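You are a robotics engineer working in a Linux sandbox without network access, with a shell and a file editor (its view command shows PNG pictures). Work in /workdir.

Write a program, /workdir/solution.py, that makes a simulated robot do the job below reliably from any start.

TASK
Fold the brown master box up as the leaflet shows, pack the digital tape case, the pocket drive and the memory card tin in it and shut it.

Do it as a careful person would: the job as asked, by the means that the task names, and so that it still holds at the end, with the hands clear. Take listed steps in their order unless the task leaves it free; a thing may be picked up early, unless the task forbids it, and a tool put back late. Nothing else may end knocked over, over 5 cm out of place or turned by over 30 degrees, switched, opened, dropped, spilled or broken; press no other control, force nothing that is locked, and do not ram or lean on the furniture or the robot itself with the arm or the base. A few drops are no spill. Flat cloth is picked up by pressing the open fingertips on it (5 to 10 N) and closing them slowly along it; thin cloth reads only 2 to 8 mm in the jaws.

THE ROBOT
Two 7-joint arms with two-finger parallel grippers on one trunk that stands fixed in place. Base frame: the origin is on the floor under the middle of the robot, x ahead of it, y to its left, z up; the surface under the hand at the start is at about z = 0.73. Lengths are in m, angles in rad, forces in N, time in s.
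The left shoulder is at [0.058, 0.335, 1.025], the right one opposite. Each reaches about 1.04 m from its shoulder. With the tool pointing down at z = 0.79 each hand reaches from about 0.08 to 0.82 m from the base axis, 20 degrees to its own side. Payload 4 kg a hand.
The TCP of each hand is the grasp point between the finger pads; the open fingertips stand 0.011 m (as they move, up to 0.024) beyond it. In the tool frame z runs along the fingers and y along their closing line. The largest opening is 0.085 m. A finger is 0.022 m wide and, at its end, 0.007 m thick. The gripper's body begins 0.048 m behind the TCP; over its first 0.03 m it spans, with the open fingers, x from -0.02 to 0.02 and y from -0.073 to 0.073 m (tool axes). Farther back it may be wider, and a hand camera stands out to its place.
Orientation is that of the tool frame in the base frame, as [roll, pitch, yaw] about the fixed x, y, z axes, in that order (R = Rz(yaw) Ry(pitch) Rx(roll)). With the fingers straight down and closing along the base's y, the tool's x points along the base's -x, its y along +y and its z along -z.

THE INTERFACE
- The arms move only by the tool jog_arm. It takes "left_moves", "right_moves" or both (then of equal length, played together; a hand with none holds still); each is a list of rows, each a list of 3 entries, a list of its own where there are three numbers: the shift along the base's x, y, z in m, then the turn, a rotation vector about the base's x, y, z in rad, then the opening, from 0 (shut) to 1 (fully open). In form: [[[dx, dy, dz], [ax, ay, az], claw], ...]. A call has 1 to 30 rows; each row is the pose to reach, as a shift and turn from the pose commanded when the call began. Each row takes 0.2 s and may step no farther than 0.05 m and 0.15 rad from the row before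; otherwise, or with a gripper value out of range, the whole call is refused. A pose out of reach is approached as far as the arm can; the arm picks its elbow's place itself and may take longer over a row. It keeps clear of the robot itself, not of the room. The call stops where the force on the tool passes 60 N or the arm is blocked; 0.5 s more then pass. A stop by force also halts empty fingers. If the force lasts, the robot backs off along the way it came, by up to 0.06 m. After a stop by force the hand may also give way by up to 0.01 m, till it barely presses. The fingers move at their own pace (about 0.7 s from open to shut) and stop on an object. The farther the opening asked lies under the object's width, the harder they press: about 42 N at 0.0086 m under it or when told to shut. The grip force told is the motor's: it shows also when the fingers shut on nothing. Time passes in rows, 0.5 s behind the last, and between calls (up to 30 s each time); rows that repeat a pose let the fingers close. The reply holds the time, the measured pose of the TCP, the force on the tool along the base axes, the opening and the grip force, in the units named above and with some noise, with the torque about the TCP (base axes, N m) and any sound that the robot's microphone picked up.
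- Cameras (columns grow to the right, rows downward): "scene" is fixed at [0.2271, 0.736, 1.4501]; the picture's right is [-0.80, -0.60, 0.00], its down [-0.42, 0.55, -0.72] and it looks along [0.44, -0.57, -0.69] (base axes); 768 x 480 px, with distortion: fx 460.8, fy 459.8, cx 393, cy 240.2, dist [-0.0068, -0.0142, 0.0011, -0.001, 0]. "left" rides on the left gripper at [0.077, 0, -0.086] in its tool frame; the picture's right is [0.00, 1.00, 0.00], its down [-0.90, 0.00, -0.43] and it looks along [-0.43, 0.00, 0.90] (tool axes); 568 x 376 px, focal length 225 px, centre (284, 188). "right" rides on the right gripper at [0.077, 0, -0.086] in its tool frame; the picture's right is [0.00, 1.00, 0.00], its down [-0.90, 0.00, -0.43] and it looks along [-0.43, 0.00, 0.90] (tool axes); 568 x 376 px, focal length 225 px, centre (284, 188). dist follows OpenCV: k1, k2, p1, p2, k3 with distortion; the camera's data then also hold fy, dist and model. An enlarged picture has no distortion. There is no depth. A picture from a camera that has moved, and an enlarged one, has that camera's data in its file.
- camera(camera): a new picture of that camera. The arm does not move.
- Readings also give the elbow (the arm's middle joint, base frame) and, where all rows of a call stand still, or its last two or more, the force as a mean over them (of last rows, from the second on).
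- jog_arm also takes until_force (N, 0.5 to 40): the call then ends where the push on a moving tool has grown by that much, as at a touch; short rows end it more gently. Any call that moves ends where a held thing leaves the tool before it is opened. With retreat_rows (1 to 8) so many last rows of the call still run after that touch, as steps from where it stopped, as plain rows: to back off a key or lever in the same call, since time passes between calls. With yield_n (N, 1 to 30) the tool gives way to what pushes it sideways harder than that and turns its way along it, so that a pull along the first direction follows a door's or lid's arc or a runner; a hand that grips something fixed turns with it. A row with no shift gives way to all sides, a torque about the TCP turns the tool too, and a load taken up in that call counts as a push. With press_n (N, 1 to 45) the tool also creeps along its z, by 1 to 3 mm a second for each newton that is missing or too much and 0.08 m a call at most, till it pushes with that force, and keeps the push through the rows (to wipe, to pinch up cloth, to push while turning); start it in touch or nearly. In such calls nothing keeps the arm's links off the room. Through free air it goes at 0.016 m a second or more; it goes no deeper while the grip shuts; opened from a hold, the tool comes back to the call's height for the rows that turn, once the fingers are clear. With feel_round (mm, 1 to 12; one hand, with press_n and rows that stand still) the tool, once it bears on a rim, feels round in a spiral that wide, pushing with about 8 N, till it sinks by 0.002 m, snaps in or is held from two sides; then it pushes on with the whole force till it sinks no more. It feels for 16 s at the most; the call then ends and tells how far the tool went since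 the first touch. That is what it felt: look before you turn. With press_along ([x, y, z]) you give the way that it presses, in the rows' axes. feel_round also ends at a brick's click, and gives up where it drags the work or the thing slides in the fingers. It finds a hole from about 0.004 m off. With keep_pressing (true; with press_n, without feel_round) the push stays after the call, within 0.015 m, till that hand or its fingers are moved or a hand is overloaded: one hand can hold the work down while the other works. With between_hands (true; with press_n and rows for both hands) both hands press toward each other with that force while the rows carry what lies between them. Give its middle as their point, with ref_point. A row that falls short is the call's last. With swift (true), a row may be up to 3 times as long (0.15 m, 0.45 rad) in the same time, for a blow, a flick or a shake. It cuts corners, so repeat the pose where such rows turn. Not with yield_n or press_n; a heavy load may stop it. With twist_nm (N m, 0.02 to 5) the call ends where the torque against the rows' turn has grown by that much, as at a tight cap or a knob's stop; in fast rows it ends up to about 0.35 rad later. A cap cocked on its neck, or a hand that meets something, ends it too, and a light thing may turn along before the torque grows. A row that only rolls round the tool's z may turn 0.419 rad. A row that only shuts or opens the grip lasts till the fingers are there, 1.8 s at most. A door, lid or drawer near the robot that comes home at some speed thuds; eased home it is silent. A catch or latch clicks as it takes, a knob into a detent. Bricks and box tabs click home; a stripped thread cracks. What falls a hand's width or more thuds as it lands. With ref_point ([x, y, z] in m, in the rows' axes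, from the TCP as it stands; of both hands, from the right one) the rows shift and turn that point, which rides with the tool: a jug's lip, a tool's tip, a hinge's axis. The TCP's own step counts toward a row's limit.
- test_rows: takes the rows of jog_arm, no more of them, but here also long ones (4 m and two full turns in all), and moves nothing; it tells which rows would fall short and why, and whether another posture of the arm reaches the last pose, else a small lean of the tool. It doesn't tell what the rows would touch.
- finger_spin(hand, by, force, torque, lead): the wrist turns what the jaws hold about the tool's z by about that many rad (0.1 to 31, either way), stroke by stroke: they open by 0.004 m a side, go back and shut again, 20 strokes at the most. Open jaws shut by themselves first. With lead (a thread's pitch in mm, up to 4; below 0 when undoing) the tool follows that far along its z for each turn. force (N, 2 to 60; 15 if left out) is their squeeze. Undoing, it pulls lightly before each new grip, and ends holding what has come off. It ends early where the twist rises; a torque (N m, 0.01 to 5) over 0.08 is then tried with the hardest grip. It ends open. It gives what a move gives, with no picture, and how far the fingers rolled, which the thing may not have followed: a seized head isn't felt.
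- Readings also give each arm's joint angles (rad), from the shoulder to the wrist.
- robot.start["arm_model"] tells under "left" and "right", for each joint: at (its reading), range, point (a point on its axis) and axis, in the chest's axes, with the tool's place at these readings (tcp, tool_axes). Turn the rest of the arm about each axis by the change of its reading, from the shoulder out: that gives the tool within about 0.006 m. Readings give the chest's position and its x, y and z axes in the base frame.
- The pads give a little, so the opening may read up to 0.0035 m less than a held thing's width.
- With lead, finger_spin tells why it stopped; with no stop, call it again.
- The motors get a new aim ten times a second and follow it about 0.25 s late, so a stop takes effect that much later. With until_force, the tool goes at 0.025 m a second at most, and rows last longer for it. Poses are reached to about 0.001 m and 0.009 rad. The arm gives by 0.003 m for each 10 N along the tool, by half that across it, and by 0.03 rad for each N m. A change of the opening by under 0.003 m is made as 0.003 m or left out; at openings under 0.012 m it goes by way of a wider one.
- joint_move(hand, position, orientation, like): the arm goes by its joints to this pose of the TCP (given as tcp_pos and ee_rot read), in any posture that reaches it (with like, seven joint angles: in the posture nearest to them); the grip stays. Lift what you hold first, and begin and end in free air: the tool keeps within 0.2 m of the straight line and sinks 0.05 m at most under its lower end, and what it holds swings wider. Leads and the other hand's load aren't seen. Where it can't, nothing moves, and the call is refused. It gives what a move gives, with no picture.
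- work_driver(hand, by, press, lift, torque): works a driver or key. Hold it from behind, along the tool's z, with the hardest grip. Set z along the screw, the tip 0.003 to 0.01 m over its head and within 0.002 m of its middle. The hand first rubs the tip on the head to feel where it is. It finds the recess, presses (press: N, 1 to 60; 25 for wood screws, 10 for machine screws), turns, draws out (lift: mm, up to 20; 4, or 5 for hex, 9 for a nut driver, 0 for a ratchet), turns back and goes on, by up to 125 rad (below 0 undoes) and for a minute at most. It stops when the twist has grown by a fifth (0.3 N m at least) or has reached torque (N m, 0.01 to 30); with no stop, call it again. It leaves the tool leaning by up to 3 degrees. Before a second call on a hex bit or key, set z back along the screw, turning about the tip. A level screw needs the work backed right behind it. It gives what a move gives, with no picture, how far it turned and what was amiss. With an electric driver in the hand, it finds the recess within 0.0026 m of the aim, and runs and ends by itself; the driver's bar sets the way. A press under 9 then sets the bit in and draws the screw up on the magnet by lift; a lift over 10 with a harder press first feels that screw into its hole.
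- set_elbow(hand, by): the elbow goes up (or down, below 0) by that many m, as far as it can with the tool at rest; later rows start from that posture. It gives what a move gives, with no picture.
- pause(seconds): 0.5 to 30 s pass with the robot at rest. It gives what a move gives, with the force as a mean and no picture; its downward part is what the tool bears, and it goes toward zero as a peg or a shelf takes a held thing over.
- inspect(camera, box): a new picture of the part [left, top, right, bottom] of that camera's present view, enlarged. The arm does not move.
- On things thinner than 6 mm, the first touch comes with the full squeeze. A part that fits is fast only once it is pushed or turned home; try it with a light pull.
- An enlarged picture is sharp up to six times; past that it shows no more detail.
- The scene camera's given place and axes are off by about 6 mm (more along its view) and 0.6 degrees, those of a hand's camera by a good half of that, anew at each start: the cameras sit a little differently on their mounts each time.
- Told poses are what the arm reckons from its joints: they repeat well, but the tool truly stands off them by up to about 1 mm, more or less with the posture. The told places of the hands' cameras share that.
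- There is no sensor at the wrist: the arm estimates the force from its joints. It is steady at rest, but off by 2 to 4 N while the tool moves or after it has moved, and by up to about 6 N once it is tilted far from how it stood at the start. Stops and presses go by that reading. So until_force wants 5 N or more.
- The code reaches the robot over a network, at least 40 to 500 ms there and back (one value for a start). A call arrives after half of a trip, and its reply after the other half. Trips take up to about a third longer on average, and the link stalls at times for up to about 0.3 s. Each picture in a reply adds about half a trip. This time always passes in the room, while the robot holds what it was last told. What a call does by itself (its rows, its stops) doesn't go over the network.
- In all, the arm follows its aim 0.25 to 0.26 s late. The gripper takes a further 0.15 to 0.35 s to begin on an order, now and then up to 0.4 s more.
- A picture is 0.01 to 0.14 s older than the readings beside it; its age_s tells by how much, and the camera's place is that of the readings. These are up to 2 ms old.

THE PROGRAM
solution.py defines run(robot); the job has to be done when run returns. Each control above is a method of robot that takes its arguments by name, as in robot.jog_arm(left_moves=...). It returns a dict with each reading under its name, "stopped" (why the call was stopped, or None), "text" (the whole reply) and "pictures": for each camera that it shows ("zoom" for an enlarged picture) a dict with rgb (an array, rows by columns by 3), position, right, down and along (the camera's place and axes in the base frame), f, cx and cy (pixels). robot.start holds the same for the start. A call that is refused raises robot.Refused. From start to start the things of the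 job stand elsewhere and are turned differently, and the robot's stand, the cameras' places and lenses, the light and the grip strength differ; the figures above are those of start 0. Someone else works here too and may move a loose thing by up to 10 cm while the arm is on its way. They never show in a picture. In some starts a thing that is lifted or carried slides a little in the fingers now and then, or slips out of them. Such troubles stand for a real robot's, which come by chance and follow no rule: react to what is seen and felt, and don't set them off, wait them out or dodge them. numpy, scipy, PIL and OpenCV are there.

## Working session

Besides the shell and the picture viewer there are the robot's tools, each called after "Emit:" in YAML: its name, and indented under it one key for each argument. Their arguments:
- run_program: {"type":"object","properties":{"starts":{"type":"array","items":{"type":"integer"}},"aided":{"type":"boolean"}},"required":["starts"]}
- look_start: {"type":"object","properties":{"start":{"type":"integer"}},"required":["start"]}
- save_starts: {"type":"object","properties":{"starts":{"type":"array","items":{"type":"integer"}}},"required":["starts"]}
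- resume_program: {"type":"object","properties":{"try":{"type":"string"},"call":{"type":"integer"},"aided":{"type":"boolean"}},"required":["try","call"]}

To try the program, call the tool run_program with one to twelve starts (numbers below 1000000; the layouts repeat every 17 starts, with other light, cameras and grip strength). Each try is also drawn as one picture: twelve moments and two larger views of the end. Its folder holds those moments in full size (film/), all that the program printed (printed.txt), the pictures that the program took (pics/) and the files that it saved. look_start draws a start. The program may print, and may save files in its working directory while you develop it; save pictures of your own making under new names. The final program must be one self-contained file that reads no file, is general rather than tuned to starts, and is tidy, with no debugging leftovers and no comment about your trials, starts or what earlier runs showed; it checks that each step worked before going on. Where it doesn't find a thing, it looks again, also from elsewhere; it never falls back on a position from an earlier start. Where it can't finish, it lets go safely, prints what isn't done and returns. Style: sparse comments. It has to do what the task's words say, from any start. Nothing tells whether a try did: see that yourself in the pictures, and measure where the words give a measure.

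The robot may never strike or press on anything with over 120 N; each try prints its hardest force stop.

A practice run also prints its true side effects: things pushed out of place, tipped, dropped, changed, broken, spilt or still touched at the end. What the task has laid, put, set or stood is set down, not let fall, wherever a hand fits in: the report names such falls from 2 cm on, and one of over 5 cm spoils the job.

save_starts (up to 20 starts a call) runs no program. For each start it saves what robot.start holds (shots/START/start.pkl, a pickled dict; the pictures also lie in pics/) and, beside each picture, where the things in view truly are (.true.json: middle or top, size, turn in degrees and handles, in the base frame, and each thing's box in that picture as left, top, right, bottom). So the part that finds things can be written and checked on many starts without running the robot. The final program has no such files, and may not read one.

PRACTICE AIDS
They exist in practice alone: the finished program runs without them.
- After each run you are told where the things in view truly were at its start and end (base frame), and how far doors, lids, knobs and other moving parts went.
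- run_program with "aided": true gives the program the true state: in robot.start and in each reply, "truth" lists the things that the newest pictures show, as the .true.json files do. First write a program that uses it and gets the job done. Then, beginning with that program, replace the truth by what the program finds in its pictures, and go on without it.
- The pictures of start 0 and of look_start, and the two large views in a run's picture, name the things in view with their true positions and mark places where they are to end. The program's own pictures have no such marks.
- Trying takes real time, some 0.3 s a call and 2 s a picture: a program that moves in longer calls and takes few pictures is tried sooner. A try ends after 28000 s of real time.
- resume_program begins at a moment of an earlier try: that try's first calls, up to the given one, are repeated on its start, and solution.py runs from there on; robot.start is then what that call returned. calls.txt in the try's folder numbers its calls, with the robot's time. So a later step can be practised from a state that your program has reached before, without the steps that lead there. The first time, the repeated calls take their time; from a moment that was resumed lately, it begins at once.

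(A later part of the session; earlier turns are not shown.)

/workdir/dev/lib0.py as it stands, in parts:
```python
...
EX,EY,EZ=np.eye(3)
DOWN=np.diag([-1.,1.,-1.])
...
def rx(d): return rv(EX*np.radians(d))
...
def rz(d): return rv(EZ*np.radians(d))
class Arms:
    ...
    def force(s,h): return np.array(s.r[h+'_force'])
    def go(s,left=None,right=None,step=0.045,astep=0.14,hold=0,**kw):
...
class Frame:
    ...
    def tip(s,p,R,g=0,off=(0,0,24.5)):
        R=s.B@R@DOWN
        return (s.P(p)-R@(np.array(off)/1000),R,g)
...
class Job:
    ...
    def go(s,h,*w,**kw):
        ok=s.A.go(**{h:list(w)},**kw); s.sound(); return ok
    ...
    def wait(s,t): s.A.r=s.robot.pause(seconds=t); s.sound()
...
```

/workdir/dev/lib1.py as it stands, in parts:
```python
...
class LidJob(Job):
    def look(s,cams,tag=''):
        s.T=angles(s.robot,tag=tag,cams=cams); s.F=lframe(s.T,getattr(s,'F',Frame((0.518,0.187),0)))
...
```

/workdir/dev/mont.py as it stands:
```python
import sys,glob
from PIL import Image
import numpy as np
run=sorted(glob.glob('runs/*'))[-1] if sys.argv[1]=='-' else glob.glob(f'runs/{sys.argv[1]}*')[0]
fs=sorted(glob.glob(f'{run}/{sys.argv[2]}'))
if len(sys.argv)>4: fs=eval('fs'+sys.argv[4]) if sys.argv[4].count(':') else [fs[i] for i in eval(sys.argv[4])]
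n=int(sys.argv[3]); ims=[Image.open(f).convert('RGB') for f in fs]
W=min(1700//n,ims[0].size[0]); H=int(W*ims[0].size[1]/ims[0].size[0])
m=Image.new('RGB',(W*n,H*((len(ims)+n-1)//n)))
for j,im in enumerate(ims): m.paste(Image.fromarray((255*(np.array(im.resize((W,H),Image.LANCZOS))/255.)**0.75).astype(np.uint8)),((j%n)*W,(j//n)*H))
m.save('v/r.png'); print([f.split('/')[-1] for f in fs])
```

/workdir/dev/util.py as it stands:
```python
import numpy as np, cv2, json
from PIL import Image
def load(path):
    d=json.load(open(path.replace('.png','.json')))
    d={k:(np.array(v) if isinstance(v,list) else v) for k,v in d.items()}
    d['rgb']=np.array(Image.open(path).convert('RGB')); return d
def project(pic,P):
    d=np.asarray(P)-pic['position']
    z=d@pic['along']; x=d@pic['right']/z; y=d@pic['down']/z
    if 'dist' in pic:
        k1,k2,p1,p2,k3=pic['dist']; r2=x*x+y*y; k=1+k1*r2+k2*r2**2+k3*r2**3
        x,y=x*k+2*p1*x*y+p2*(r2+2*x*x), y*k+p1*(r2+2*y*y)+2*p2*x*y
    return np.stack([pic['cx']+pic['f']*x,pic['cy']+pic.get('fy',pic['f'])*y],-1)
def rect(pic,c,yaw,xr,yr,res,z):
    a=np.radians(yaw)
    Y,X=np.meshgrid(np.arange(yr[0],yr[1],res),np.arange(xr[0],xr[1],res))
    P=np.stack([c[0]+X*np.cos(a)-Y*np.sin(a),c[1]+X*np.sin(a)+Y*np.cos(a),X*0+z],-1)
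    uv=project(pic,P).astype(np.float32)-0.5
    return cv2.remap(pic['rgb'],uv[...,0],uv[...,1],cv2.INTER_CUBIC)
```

```bash
cd /workdir; tail -1 runs/038_start1/calls.txt; cat > dev/e21.py <<'E'
def run(robot):
    J=Job(robot); A=J.A; s=J; h='left'
    s.F=Frame((0.517,0.079),-0.3)
    R=rx(42); A.cmd['right'][2]=0
    s.go('right',s.at([0,-83,63],R,0),hold=1)
    s.go('right',(None,None,0),hold=6,press_n=10,press_along=[0,0,-1],keep_pressing=True)
    cs=lambda a:np.array([np.cos(np.radians(a)),np.sin(np.radians(a))])
    def at(p,t,w): 
        Rr=rx(-t)@rz(180); fin=np.sign((Rr@DOWN@EY)@-EY)
        return s.at([0,*p],Rr,w,fin)
    def arc(T):
        b=np.interp(T,[33,60,90,120,135],[33,56,78,88,90]); u=cs(T); n=cs(T-90)
        t=np.interp(T,[90,140],[42,30]); w=np.interp(T,[60,110],[0,85]); d=np.interp(T,[90,130,150,160,180],[140,95,85,78,73])
        H=np.array([86.5,1.5])+54*cs(b); up=cs(90-t); out=cs(180-t)
        if T<90-t: return at(H+162*u+1.5*n-13*out-22*up,t,w)
        c=min((y*out+z*up)@n for y,z in ((0,0),(7,0),(13,6)))
        return at(H+d*u+(1.5-c)*n,t,w)
    s.go(h,at((330,200),42,0),at((300,90),42,0),at((272,90),42,0),hold=1); s.look(['right'],'set')
    for t0,t1 in ((33,90),(90,130),(130,148)):
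        s.go(h,*[arc(t) for t in np.linspace(t0,t1,int((t1-t0)/5)+1)[1:]],hold=1); print(A.force(h)); s.look(['right'],str(t1))
    s.sync('right'); s.go('right',s.at([0,-100,68],R,0),s.at([0,-150,80],R,0),s.at([0,-125,110],R,0),step=0.02)
    s.go(h,arc(154),arc(160),hold=1); s.look(['right'],'160'); s.wait(0.5)
    def push(a,T=160,r=38):
        P=np.array([86.5,55.5])+161*cs(T)+r*cs(T+a)+1.5*cs(T+a-90)
        return s.at([0,*P],R,0,0) if 0 else s.F.tip([0,*P],R,0,(0,7,24.2))
    s.go('right',push(35),*[push(a) for a in range(40,101,6)],step=0.01,hold=1); print(A.force(h),A.force('right')); s.look(['right','scene'],'pushed')
    s.go(h,arc(164),arc(168),step=0.003,hold=1); print(A.force(h),A.force('right')); s.look(['right'],'168')
    s.go('right',s.at([0,-100,75],R,0),s.at([0,-160,110],R,0),step=0.015,hold=1); print(A.force(h)); s.look(['right'],'right off')
    s.go(h,arc(172),arc(176),arc(180),arc(183),step=0.003,hold=1); print(A.force(h)); s.look(['right'],'183')
    s.wait(3)
    p,Rr,g=A.cmd[h]; s.go(h,(p+s.F.B@[0,0.008,0.012],Rr,g),(p+s.F.B@[0,0.03,0.1],Rr,g),step=0.005,hold=1); s.look(['right'],'free')
    s.wait(10); s.look(['right'],'10 s'); s.wait(30); s.look(['right','scene'],'40 s'); s.wait(0.5)
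E
cat dev/lib0.py dev/lib1.py dev/e21.py > solution.py
```

```text
286 496.1 s pause
```

Emit:
resume_program:
  try: "038_start1"
  call: 286
  aided: true

```text
start 1: the program ran to its end; ended at 582 s after 35 calls; force stops 0; side effects: none; picture: runs/039_start1/film.png
truly, at the start (base frame, m): brown master box middle [0.62, 0.192, 0.731], turned 1.0 degrees; digital tape case middle [0.686, -0.133, 0.747], turned -92.0 degrees; brown master box inside top [0.62, 0.193, 0.733], turned 1.0 degrees; pocket drive middle [0.598, -0.129, 0.747], turned -92.0 degrees; memory card tin middle [0.51, -0.125, 0.747], turned -92.0 degrees; brown master box left side middle [0.497, 0.189, 0.731], turned to 0.0 degrees (shut 90.0, open 0.0); brown master box left back ear middle [0.495, 0.302, 0.731], turned to 0.0 degrees (shut 90.0, open 0.0); brown master box left front ear middle [0.499, 0.077, 0.731], turned to -0.0 degrees (shut 90.0, open 0.0); brown master box back wall middle [0.618, 0.305, 0.731], turned to -0.0 degrees (shut 90.0, open 0.0); brown master box front wall middle [0.622, 0.078, 0.731], turned to -0.0 degrees (shut 90.0, open 0.0); masters board middle [0.598, -0.129, 0.734], turned -92.0 degrees; brown master box wall top middle [0.623, 0.049, 0.731], turned to -0.0 degrees (shut 90.0, open 0.0); brown master box left lid wing middle [0.504, 0.414, 0.731], turned to 0.0 degrees (shut 90.0, open 0.0); brown master box inner wall middle [0.623, 0.019, 0.731], turned to -0.0 degrees (shut 90.0, open 0.0); brown master box right side middle [0.743, 0.194, 0.731], turned to 0.0 degrees (shut 90.0, open 0.0); brown master box lid middle [0.616, 0.413, 0.731], turned to 0.0 degrees (shut 90.0, open 0.0)
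truly, at the end (base frame, m): brown master box middle [0.518, 0.078, 0.731], turned 0.0 degrees; digital tape case middle [0.49, 0.058, 0.741], turned -90.0 degrees; brown master box inside top [0.518, 0.079, 0.733], turned 0.0 degrees; pocket drive middle [0.519, 0.129, 0.741], turned -1.0 degrees; memory card tin middle [0.557, 0.056, 0.741], turned -91.0 degrees; brown master box lid middle [0.518, 0.089, 0.807], turned to 78.1 degrees (shut 90.0, open 0.0); brown master box lid flap middle [0.517, 0.005, 0.807], turned to 89.8 degrees (shut 90.0, open 0.0); brown master box back wall middle [0.519, 0.166, 0.758], turned to 86.2 degrees (shut 90.0, open 0.0); brown master box wall top middle [0.517, -0.006, 0.785], turned to 79.4 degrees (shut 90.0, open 0.0); brown master box front wall middle [0.517, -0.009, 0.758], turned to 89.5 degrees (shut 90.0, open 0.0); brown master box left back ear middle [0.451, 0.162, 0.759], turned to 89.3 degrees (shut 90.0, open 0.0); brown master box right back ear middle [0.586, 0.161, 0.759], turned to 89.3 degrees (shut 90.0, open 0.0); brown master box inner wall middle [0.517, -0.002, 0.76], turned to 99.7 degrees (shut 90.0, open 0.0); masters board middle [0.598, -0.129, 0.734], turned -92.0 degrees; brown master box left lid wing middle [0.427, 0.081, 0.788], turned to 91.8 degrees (shut 90.0, open 0.0); brown master box right lid wing middle [0.61, 0.079, 0.788], turned to 90.6 degrees (shut 90.0, open 0.0)
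truly, parts that move: brown master box left side turns from 90 (shut) to 0 (open) degrees: 0 at the start, 0 to 89 on the way, 88.9 at the end; brown master box left back ear turns from 90 (shut) to 0 (open) degrees: 0 at the start, 0 to 90 on the way, 89.3 at the end; brown master box left front ear turns from 90 (shut) to 0 (open) degrees: -0 at the start, -0 to -0 on the way, -0 at the end; brown master box back wall turns from 90 (shut) to 0 (open) degrees: -0 at the start, -0 to 90.5 on the way, 86.2 at the end; brown master box front wall turns from 90 (shut) to 0 (open) degrees: -0 at the start, -0 to 90.2 on the way, 89.5 at the end; brown master box wall top turns from 90 (shut) to 0 (open) degrees: -0 at the start, -0 to 81.1 on the way, 79.4 at the end; brown master box left lid wing turns from 90 (shut) to 0 (open) degrees: 0 at the start, 0 to 155.6 on the way, 91.8 at the end; brown master box inner wall turns from 90 (shut) to 0 (open) degrees: -0 at the start, -0 to 99.7 on the way, 99.7 at the end
start [0.517, 0.079] 0.0  BW=33 FW=90 IW=100 LBE=84 LS=89 LF=52 RBE=84 RFE=90 RLW=91 RS=89 WT=79
set [0.517, 0.079] 0.0  BW=33 FW=90 IW=100 LLW=92 LS=89 LF=52 RLW=91 RS=89 WT=79
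[2.3 1.7 2.5]
90 [0.517, 0.079] 0.0  BW=82 FW=90 IW=100 LLW=92 LS=89 L=6 LF=52 RLW=91 RS=89 WT=79
[1.1 1.4 1.8]
130 [0.517, 0.079] 0.0  BW=90 FW=90 IW=100 LBE=90 LLW=92 LS=89 L=38 LF=52 RBE=90 RLW=91 WT=79
[2.3 0.6 5.5]
148 [0.517, 0.079] 0.0  BW=90 FW=90 IW=100 LBE=90 LLW=92 L=56 LF=52 RBE=90 RLW=91 RS=89 WT=79
160 [0.517, 0.079] 0.0  BW=90 FW=90 IW=100 LBE=90 LLW=92 L=68 LF=52 RBE=90 RLW=91 RS=89 WT=79
[0.9 2.5 1.7] [ 1.  -2.7  0.5]
pushed [0.517, 0.079] 0.0  BW=88 FW=90 IW=100 LBE=90 LLW=92 L=72 LF=97 RBE=90 RLW=91 RS=89 WT=79
[1.4 3.9 8.9] [ 0.7 -3.  -0.8]
168 [0.518, 0.079] 0.0  BW=90 FW=90 IW=100 LBE=90 LLW=92 L=74 LF=98 RBE=90 RLW=91 RS=89 WT=79
[2.3 2.6 7.7]
right off [0.517, 0.078] 0.0  BW=90 FW=90 LBE=90 LLW=92 LS=89 L=74 LF=94 RBE=90 RLW=91 RS=89 WT=79
[-7.9 10.4 41.5]
183 [0.518, 0.078] 0.0  BW=87 FW=90 LBE=89 LLW=92 LS=89 L=77 LF=91 RBE=89 RLW=91 RS=89 WT=79
free [0.518, 0.078] 0.0  BW=86 FW=90 IW=100 LBE=89 LLW=92 L=78 LF=90 RBE=89 RLW=91 WT=79
10 s [0.518, 0.078] 0.0  BW=86 FW=90 IW=100 LBE=89 LLW=92 L=78 LF=90 RBE=89 RLW=91 WT=79
40 s [0.518, 0.078] 0.0  BW=86 FW=90 IW=100 LBE=89 LLW=92 L=78 LF=90 RBE=89 RLW=91 WT=79
```

```bash
cd /workdir; grep -n pause runs/039_start1/calls.txt | tail -6; python dev/mont.py 039 'pics/*right.png' 3 '[-9:-3]'
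```

```text
286:286 496.1 s pause
303:303 517.0 s pause
313:313 532.7 s pause
316:316 549.0 s pause
318:318 580.0 s pause
321:321 581.9 s pause
['347_right.png', '350_right.png', '353_right.png', '356_right.png', '358_right.png', '360_right.png']
```

View /workdir/v/r.png

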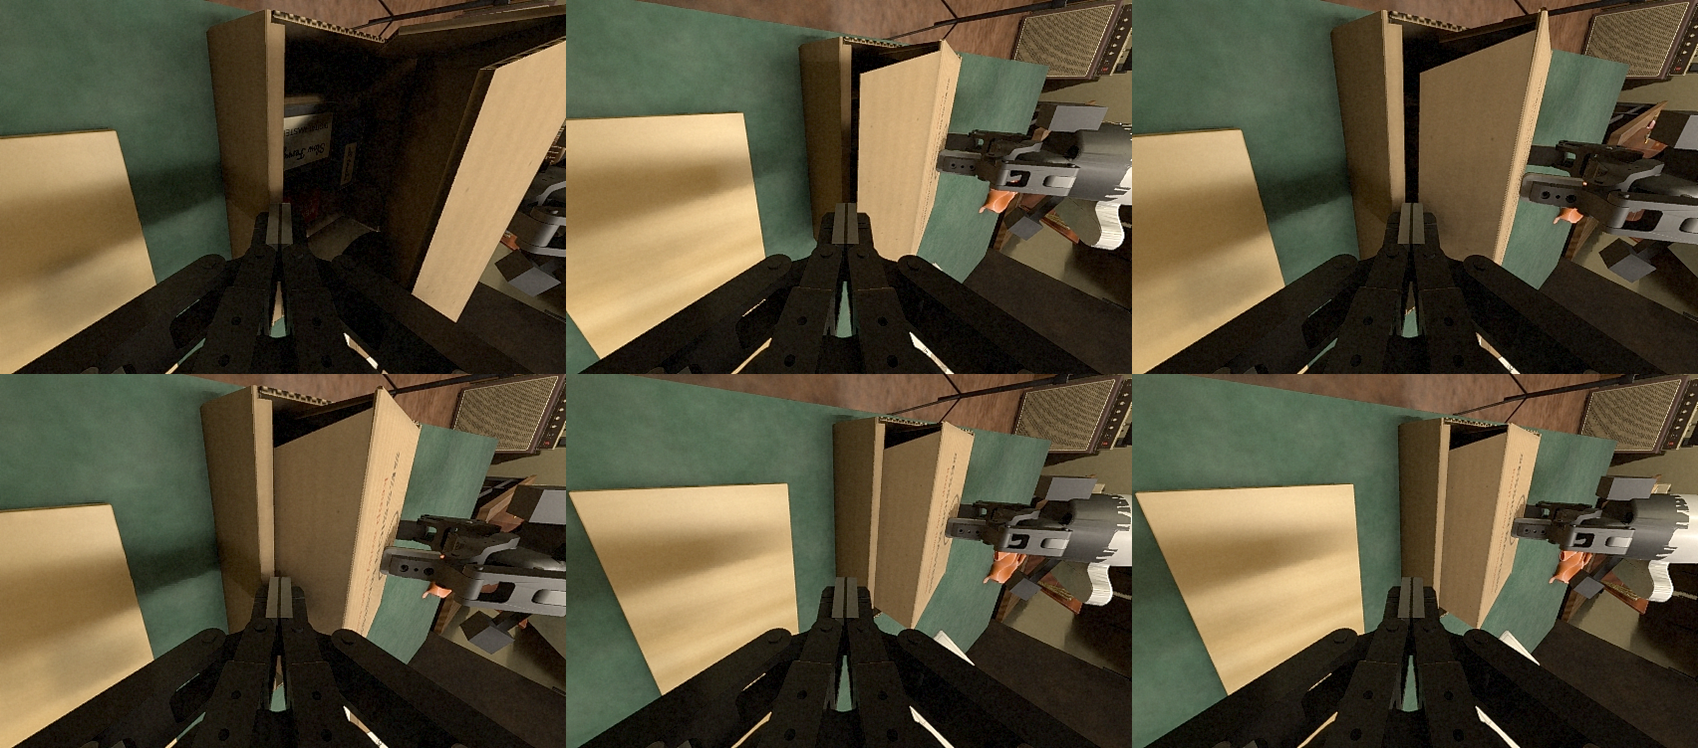

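```bash
cd /workdir; python - <<'E'
s=open('dev/e21.py').read()
a=s.index("    s.go('right',s.at([0,-83,63]"); b=s.index("    cs=lambda")
s=s[:a]+s[b:]
a=s.index("    s.go(h,at((330,200)"); b=s.index("    def push")
s=s[:a]+s[b:]
s=s.replace("""    s.go(h,arc(164),arc(168),step=0.003,hold=1); print(A.force(h),A.force('right')); s.look(['right'],'168')
""","""    for T in (166,171,176):
        A.go(left=[arc(T)],right=[s.F.tip([0,-73.5,np.interp(T,[160,171],[73,70])],R,0,(0,7,24.2))],step=0.003,hold=1); print(A.force(h),A.force('right')); s.look(['right'],str(T))
""").replace("s.go(h,arc(172),arc(176),arc(180),arc(183),step=0.003,hold=1); print(A.force(h)); s.look(['right'],'183')","""for T in (180,185,190): s.go(h,arc(T),step=0.003,hold=1); print(A.force(h)); s.look(['right'],str(T))""").replace("range(40,101,6)","range(43,104,6)")
open('dev/e22.py','w').write(s)
E
cat dev/lib0.py dev/lib1.py dev/e22.py > solution.py
```

```text
(no output)
```

Emit:
resume_program:
  try: "039_start1"
  call: 303
  aided: true

```text
start 1: the program ran to its end; ended at 590 s after 29 calls; force stops 0; side effects: none; picture: runs/040_start1/film.png
truly, at the start (base frame, m): brown master box middle [0.62, 0.192, 0.731], turned 1.0 degrees; digital tape case middle [0.686, -0.133, 0.747], turned -92.0 degrees; brown master box inside top [0.62, 0.193, 0.733], turned 1.0 degrees; pocket drive middle [0.598, -0.129, 0.747], turned -92.0 degrees; memory card tin middle [0.51, -0.125, 0.747], turned -92.0 degrees; brown master box left side middle [0.497, 0.189, 0.731], turned to 0.0 degrees (shut 90.0, open 0.0); brown master box left back ear middle [0.495, 0.302, 0.731], turned to 0.0 degrees (shut 90.0, open 0.0); brown master box left front ear middle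 [0.499, 0.077, 0.731], turned to -0.0 degrees (shut 90.0, open 0.0); brown master box back wall middle [0.618, 0.305, 0.731], turned to -0.0 degrees (shut 90.0, open 0.0); brown master box front wall middle [0.622, 0.078, 0.731], turned to -0.0 degrees (shut 90.0, open 0.0); masters board middle [0.598, -0.129, 0.734], turned -92.0 degrees; brown master box wall top middle [0.623, 0.049, 0.731], turned to -0.0 degrees (shut 90.0, open 0.0); brown master box left lid wing middle [0.504, 0.414, 0.731], turned to 0.0 degrees (shut 90.0, open 0.0); brown master box inner wall middle [0.623, 0.019, 0.731], turned to -0.0 degrees (shut 90.0, open 0.0); brown master box right side middle [0.743, 0.194, 0.731], turned to 0.0 degrees (shut 90.0, open 0.0); brown master box lid middle [0.616, 0.413, 0.731], turned to 0.0 degrees (shut 90.0, open 0.0)
truly, at the end (base frame, m): brown master box middle [0.518, 0.078, 0.731], turned -1.0 degrees; brown master box lid middle [0.519, 0.089, 0.806], turned to 78.1 degrees (shut 90.0, open 0.0); brown master box back wall middle [0.519, 0.166, 0.758], turned to 86.2 degrees (shut 90.0, open 0.0); brown master box lid flap middle [0.518, 0.005, 0.807], turned to 89.9 degrees (shut 90.0, open 0.0); brown master box wall top middle [0.518, -0.006, 0.785], turned to 80.7 degrees (shut 90.0, open 0.0); brown master box right back ear middle [0.587, 0.161, 0.759], turned to 89.3 degrees (shut 90.0, open 0.0); brown master box front wall middle [0.518, -0.009, 0.758], turned to 89.5 degrees (shut 90.0, open 0.0); brown master box inner wall middle [0.518, -0.002, 0.76], turned to 98.4 degrees (shut 90.0, open 0.0); brown master box left lid wing middle [0.427, 0.081, 0.787], turned to 91.3 degrees (shut 90.0, open 0.0); brown master box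 right lid wing middle [0.61, 0.08, 0.787], turned to 90.1 degrees (shut 90.0, open 0.0); masters board middle [0.598, -0.129, 0.734], turned -92.0 degrees; brown master box left side middle [0.421, 0.079, 0.758], turned to 88.9 degrees (shut 90.0, open 0.0); brown master box right side middle [0.615, 0.077, 0.758], turned to 88.9 degrees (shut 90.0, open 0.0); yellow choir t-shirt middle [0.78, -0.354, 0.763], its own corners (two of the hem, then the upper outer ends) [[0.714, -0.357, 0.731], [0.771, -0.359, 0.731], [0.808, -0.452, 0.731], [0.723, -0.276, 0.736]], the middle of its top edge [0.862, -0.36, 0.732], 20% lying open
truly, parts that move: brown master box left side turns from 90 (shut) to 0 (open) degrees: 0 at the start, 0 to 88.9 on the way, 88.9 at the end; brown master box left back ear turns from 90 (shut) to 0 (open) degrees: 0 at the start, 0 to 90 on the way, 90 at the end; brown master box left front ear turns from 90 (shut) to 0 (open) degrees: -0 at the start, -0 to -0 on the way, -0 at the end; brown master box back wall turns from 90 (shut) to 0 (open) degrees: -0 at the start, -0 to 90.5 on the way, 86.2 at the end; brown master box front wall turns from 90 (shut) to 0 (open) degrees: -0 at the start, -0 to 90.2 on the way, 89.5 at the end; brown master box wall top turns from 90 (shut) to 0 (open) degrees: -0 at the start, -0 to 80.7 on the way, 80.7 at the end; brown master box left lid wing turns from 90 (shut) to 0 (open) degrees: 0 at the start, 0 to 91.9 on the way, 91.3 at the end; brown master box inner wall turns from 90 (shut) to 0 (open) degrees: -0 at the start, -0 to 99.7 on the way, 98.4 at the end
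start [0.517, 0.079] 0.0  BW=90 FW=90 IW=100 LBE=90 LLW=92 LS=89 L=68 LF=52 RBE=90 RLW=91 RS=89 WT=79
[1.4 2.4 2. ] [ 0.1 -3.4  1. ]
pushed [0.517, 0.079] 0.0  BW=88 FW=90 IW=100 LLW=92 LS=89 L=72 LF=99 RBE=90 RLW=91 RS=89 WT=79
[0.8 4.1 7.4] [ 0.7 -2.3 -1. ]
166 [0.518, 0.079] 0.0  BW=89 FW=90 IW=100 LLW=92 LS=89 L=73 LF=96 RBE=90 RLW=91 RS=89 WT=79
[-1.5  5.8 15.4] [ 0.7 -2.7  0.7]
171 [0.518, 0.079] 0.0  BW=89 FW=90 IW=100 LLW=92 LS=89 L=75 LF=94 RBE=90 RLW=91 RS=89 WT=79
[-4.4  8.5 26.8] [ 1.3 -2.2  0.5]
176 [0.518, 0.079] 0.0  BW=88 FW=90 IW=100 LLW=92 LS=89 L=76 LF=94 RBE=90 RLW=91 RS=89 WT=79
[-3.8  8.1 26.8]
right off [0.518, 0.079] 0.0  BW=88 FW=90 IW=100 LLW=92 LS=89 L=76 LF=93 RBE=90 RLW=91 RS=89 WT=79
[-5.4  8.6 36.1]
180 [0.518, 0.078] 0.0  BW=86 FW=90 IW=100 LLW=92 LS=89 L=78 LF=91 RBE=89 RLW=91 RS=89 WT=79
[-6.9 11.3 46.8]
185 [0.518, 0.078] 0.0  BW=86 FW=90 IW=100 LLW=92 LS=89 L=78 LF=90 RBE=89 RLW=91 RS=89 WT=79
[-9.2 11.5 58.3]
190 [0.518, 0.078] 0.0  BW=86 FW=90 IW=99 LLW=92 LS=89 L=78 LF=90 RBE=89 RLW=90 RS=89 WT=80
free [0.518, 0.078] -1.0  BW=86 FW=90 IW=98 LLW=91 LS=89 L=78 LF=90 RBE=89 RLW=90 RS=89 WT=81
10 s [0.518, 0.078] -1.0  BW=86 FW=90 IW=98 LLW=91 LS=89 L=78 LF=90 RBE=89 RLW=90 RS=89 WT=81
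40 s [0.518, 0.078] -1.0  BW=86 FW=90 IW=98 LLW=91 LS=89 L=78 LF=90 RBE=89 RLW=90 RS=89 WT=81
```

```bash
cd /workdir; sed -i 's/range(43,104,6)/range(45,112,6)/; s/\[0,-73.5,np.interp(T,\[160,171\],\[73,70\])\]/[0,np.interp(T,[160,176],[-63,-69]),np.interp(T,[160,171],[73,70])]/' dev/e22.py; cat dev/lib0.py dev/lib1.py dev/e22.py > solution.py
```

```text
(no output)
```

Emit:
resume_program:
  try: "039_start1"
  call: 303
  aided: true

```text
start 1: the program ran to its end; ended at 589 s after 29 calls; force stops 0; side effects: none; picture: runs/041_start1/film.png
truly, at the start (base frame, m): brown master box middle [0.62, 0.192, 0.731], turned 1.0 degrees; digital tape case middle [0.686, -0.133, 0.747], turned -92.0 degrees; brown master box inside top [0.62, 0.193, 0.733], turned 1.0 degrees; pocket drive middle [0.598, -0.129, 0.747], turned -92.0 degrees; memory card tin middle [0.51, -0.125, 0.747], turned -92.0 degrees; brown master box left side middle [0.497, 0.189, 0.731], turned to 0.0 degrees (shut 90.0, open 0.0); brown master box left back ear middle [0.495, 0.302, 0.731], turned to 0.0 degrees (shut 90.0, open 0.0); brown master box left front ear middle [0.499, 0.077, 0.731], turned to -0.0 degrees (shut 90.0, open 0.0); brown master box back wall middle [0.618, 0.305, 0.731], turned to -0.0 degrees (shut 90.0, open 0.0); brown master box front wall middle [0.622, 0.078, 0.731], turned to -0.0 degrees (shut 90.0, open 0.0); masters board middle [0.598, -0.129, 0.734], turned -92.0 degrees; brown master box wall top middle [0.623, 0.049, 0.731], turned to -0.0 degrees (shut 90.0, open 0.0); brown master box left lid wing middle [0.504, 0.414, 0.731], turned to 0.0 degrees (shut 90.0, open 0.0); brown master box inner wall middle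 [0.623, 0.019, 0.731], turned to -0.0 degrees (shut 90.0, open 0.0); brown master box right side middle [0.743, 0.194, 0.731], turned to 0.0 degrees (shut 90.0, open 0.0); brown master box lid middle [0.616, 0.413, 0.731], turned to 0.0 degrees (shut 90.0, open 0.0)
truly, at the end (base frame, m): brown master box back wall middle [0.517, 0.166, 0.758], turned to 87.7 degrees (shut 90.0, open 0.0); brown master box lid middle [0.516, 0.086, 0.781], turned to 94.6 degrees (shut 90.0, open 0.0); brown master box wall top middle [0.516, -0.005, 0.785], turned to 79.4 degrees (shut 90.0, open 0.0); brown master box right back ear middle [0.584, 0.162, 0.758], turned to 89.6 degrees (shut 90.0, open 0.0); brown master box front wall middle [0.516, -0.008, 0.758], turned to 89.6 degrees (shut 90.0, open 0.0); brown master box inner wall middle [0.516, -0.001, 0.76], turned to 99.7 degrees (shut 90.0, open 0.0); brown master box lid flap middle [0.516, 0.004, 0.756], turned to 85.2 degrees (shut 90.0, open 0.0); masters board middle [0.598, -0.129, 0.734], turned -92.0 degrees; brown master box right lid wing middle [0.608, 0.083, 0.76], turned to 90.3 degrees (shut 90.0, open 0.0); brown master box left lid wing middle [0.425, 0.084, 0.76], turned to 91.4 degrees (shut 90.0, open 0.0); brown master box right side middle [0.613, 0.078, 0.758], turned to 89.7 degrees (shut 90.0, open 0.0); brown master box left side middle [0.42, 0.079, 0.758], turned to 89.7 degrees (shut 90.0, open 0.0); yellow choir t-shirt middle [0.78, -0.354, 0.763], its own corners (two of the hem, then the upper outer ends) [[0.714, -0.357, 0.731], [0.771, -0.359, 0.731], [0.808, -0.452, 0.731], [0.723, -0.276, 0.736]], the middle of its top edge [0.862, -0.36, 0.732], 20% lying open
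truly, parts that move: brown master box left side turns from 90 (shut) to 0 (open) degrees: 0 at the start, 0 to 89.7 on the way, 89.7 at the end; brown master box left back ear turns from 90 (shut) to 0 (open) degrees: 0 at the start, 0 to 0 on the way, 0 at the end; brown master box left front ear turns from 90 (shut) to 0 (open) degrees: -0 at the start, -0 to 89.6 on the way, 89.6 at the end; brown master box back wall turns from 90 (shut) to 0 (open) degrees: -0 at the start, -0 to 90.5 on the way, 87.7 at the end; brown master box front wall turns from 90 (shut) to 0 (open) degrees: -0 at the start, -0 to 89.6 on the way, 89.6 at the end; brown master box wall top turns from 90 (shut) to 0 (open) degrees: -0 at the start, -0 to 79.4 on the way, 79.4 at the end; brown master box left lid wing turns from 90 (shut) to 0 (open) degrees: 0 at the start, 0 to 91.9 on the way, 91.4 at the end; brown master box inner wall turns from 90 (shut) to 0 (open) degrees: -0 at the start, -0 to 99.7 on the way, 99.7 at the end
start [0.517, 0.079] 0.0  BW=90 FW=90 IW=100 LLW=92 LS=89 L=68 LF=52 RBE=90 RLW=91 RS=89 WT=79
[1.1 2.9 1.5] [ 0.3 -3.7 -0.1]
pushed [0.517, 0.079] 0.0  BW=88 FW=90 IW=100 LFE=90 LLW=92 LS=89 L=72 LF=106 RBE=89 RLW=91 RS=89 WT=79
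[-0.4  5.  10.6] [ 0.8 -3.6 -2.6]
166 [0.518, 0.079] 0.0  BW=89 FW=90 IW=100 LLW=92 LS=89 L=73 LF=108 RBE=90 RLW=91 RS=89 WT=79
[ 0.   6.5 12.6] [-0.5 -4.  -3.2]
171 [0.518, 0.079] 0.0  BW=88 FW=90 IW=100 LFE=90 LLW=92 LS=89 L=77 LF=106 RBE=90 RLW=91 RS=89 WT=79
[ 0.   6.6 12.6] [-0.2 -5.  -3.4]
176 [0.518, 0.079] 0.0  BW=87 FW=90 IW=100 LLW=92 LS=89 L=84 LF=94 RBE=89 RLW=91 RS=89 WT=79
[ 1.3 -0.8  4.9]
right off [0.517, 0.076] 0.0  BW=87 FW=90 IW=100 LLW=92 LS=89 L=87 LF=91 RBE=89 RLW=91 RS=89 WT=79
[1.9 0.9 4.6]
180 [0.517, 0.076] 0.0  BW=88 FW=90 IW=100 LLW=91 LS=89 L=90 LF=89 RBE=90 RLW=90 RS=89 WT=79
[1.8 1.5 6.1]
185 [0.517, 0.076] 0.0  BW=88 FW=90 IW=100 LLW=91 LS=90 L=94 LF=85 RBE=90 RLW=90 RS=90 WT=79
[ 0.1  2.5 16.3]
190 [0.517, 0.076] 0.0  BW=88 FW=90 IW=100 LLW=91 LS=90 L=95 LF=85 RBE=90 RLW=90 RS=90 WT=79
free [0.516, 0.079] 0.0  BW=88 FW=90 IW=100 LLW=91 LS=90 L=95 LF=85 RBE=90 RLW=90 RS=90 WT=79
10 s [0.516, 0.079] 0.0  BW=88 FW=90 IW=100 LLW=91 LS=90 L=95 LF=85 RBE=90 RLW=90 RS=90 WT=79
40 s [0.516, 0.079] 0.0  BW=88 FW=90 IW=100 LLW=91 LS=90 L=95 LF=85 RBE=90 RLW=90 RS=90 WT=79
```

```bash
cd /workdir
ls runs/041_start1/pics | head -8; ls runs/029_start1/pics | head; cat runs/041_start1/pics/$(ls runs/041_start1/pics | grep right.json | head -1); echo; python - <<'E'
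import pickle,numpy as np
s=pickle.load(open('shots/1/start.pkl','rb'))
print([k for k in s]); 
m=s['arm_model']['left']; print(m if not isinstance(m,dict) else {k:v for k,v in m.items()})
print({k:(v if k!='rgb' else v.shape) for k,v in s['pictures']['scene'].items()})
E
```

```text
355_scene.json
355_scene.png
356_left.json
356_left.png
357_right.json
357_right.png
359_right.json
359_right.png
021_scene.json
021_scene.png
022_left.json
022_left.png
023_right.json
023_right.png
025_left.json
025_left.png
033_left.json
033_left.png
{"position": [0.4392, -0.1175, 0.9156], "right": [0.0051, 0.7482, 0.6635], "down": [0.9019, -0.2901, 0.3201], "along": [0.4321, 0.5968, -0.6762], "f": 225.2, "cx": 284.0, "cy": 188.0, "age_s": 0.099}
['stopped', 'text', 'time_s', 'left_tcp_pos', 'left_ee_rot', 'left_force', 'left_ft_torque', 'left_gripper_width', 'left_grasp_force', 'left_joint angles', 'left_elbow', 'right_tcp_pos', 'right_ee_rot', 'right_force', 'right_ft_torque', 'right_gripper_width', 'right_grasp_force', 'right_joint angles', 'right_elbow', 'chest position', 'chest axes', 'pictures', 'arm_model']
{'at': [-0.23649, 0.54472, -0.84683, 1.4748, 0.41312, 1.30917, 2.4953], 'range': [[-3.05433, 3.05433], [-2.19911, 2.19911], [-3.05433, 3.05433], [0.03491, 2.53073], [-3.05433, 3.05433], [-2.04204, 2.04204], [-3.05433, 3.05433]], 'point': [[0.06, 0.33, -0.1284], [0.0587, 0.3352, 0.0], [0.1632, 0.367, 0.1799], [0.2662, 0.3875, 0.3623], [0.424, 0.2613, 0.3107], [0.5056, 0.1995, 0.2832], [0.5053, 0.1994, 0.1157]], 'axis': [[0.0, 0.0, -1.0], [-0.2344, 0.9722, 0.0], [0.5037, 0.1214, 0.8553], [0.4677, 0.7941, -0.3882], [0.7712, -0.5812, -0.2596], [0.6017, 0.7987, -0.0005], [-0.0011, 0.0001, -1.0]], 'slides': [False, False, False, False, False, False, False], 'tcp': [0.5051, 0.1994, -0.0263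], 'tool_axes': [[-1.0, -0.0006, 0.0011], [-0.0006, 1.0, 0.0001], [-0.0011, 0.0001, -1.0]]}
{'position': array([ 0.5679, -0.5707,  1.4514]), 'right': array([0.9999, 0.0173, 0.    ]), 'down': array([ 0.0118, -0.6834, -0.73  ]), 'along': array([-0.0126,  0.7299, -0.6835]), 'f': 608.2, 'cx': 393.0, 'cy': 240.2, 'fy': 607.0, 'dist': array([-0.0068, -0.0142,  0.0011, -0.001 ,  0.    ]), 'model': 'radial', 'age_s': 0.128, 'rgb': (480, 768, 3)}
```

```bash
cd /workdir; cat > dev/top.py <<'E'
import sys; sys.path.insert(0,'dev')
from util import *
import pickle,glob
tiles=[]
for s in range(17):
    st=pickle.load(open(f'shots/{s}/start.pkl','rb')); p=st['pictures']['scene']
    res=0.004
    X,Y=np.meshgrid(np.arange(1.2,0.2,-res),np.arange(0.9,-0.5,-res),indexing='ij')
    P=np.stack([X,Y,X*0+0.73],-1); uv=project(p,P).astype(np.float32)-0.5
    im=cv2.remap(p['rgb'],uv[...,0],uv[...,1],cv2.INTER_LINEAR); im[((P-p['position'])@p['along'])<0.1]=0
    im=(255*(im/255.)**0.7).astype(np.uint8)
    for x in (0.3,0.4,0.5): cv2.line(im,(0,int((1.2-x)/res)),(25,int((1.2-x)/res)),(255,255,255))
    cv2.putText(im,str(s),(3,16),0,0.6,(255,255,0),2); tiles.append(im)
tiles+= [tiles[0]*0]*3
Image.fromarray(np.vstack([np.hstack(tiles[i*5:i*5+5]) for i in range(4)])).save('v/r.png')
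E
python dev/top.py
```

```text
(no output)
```

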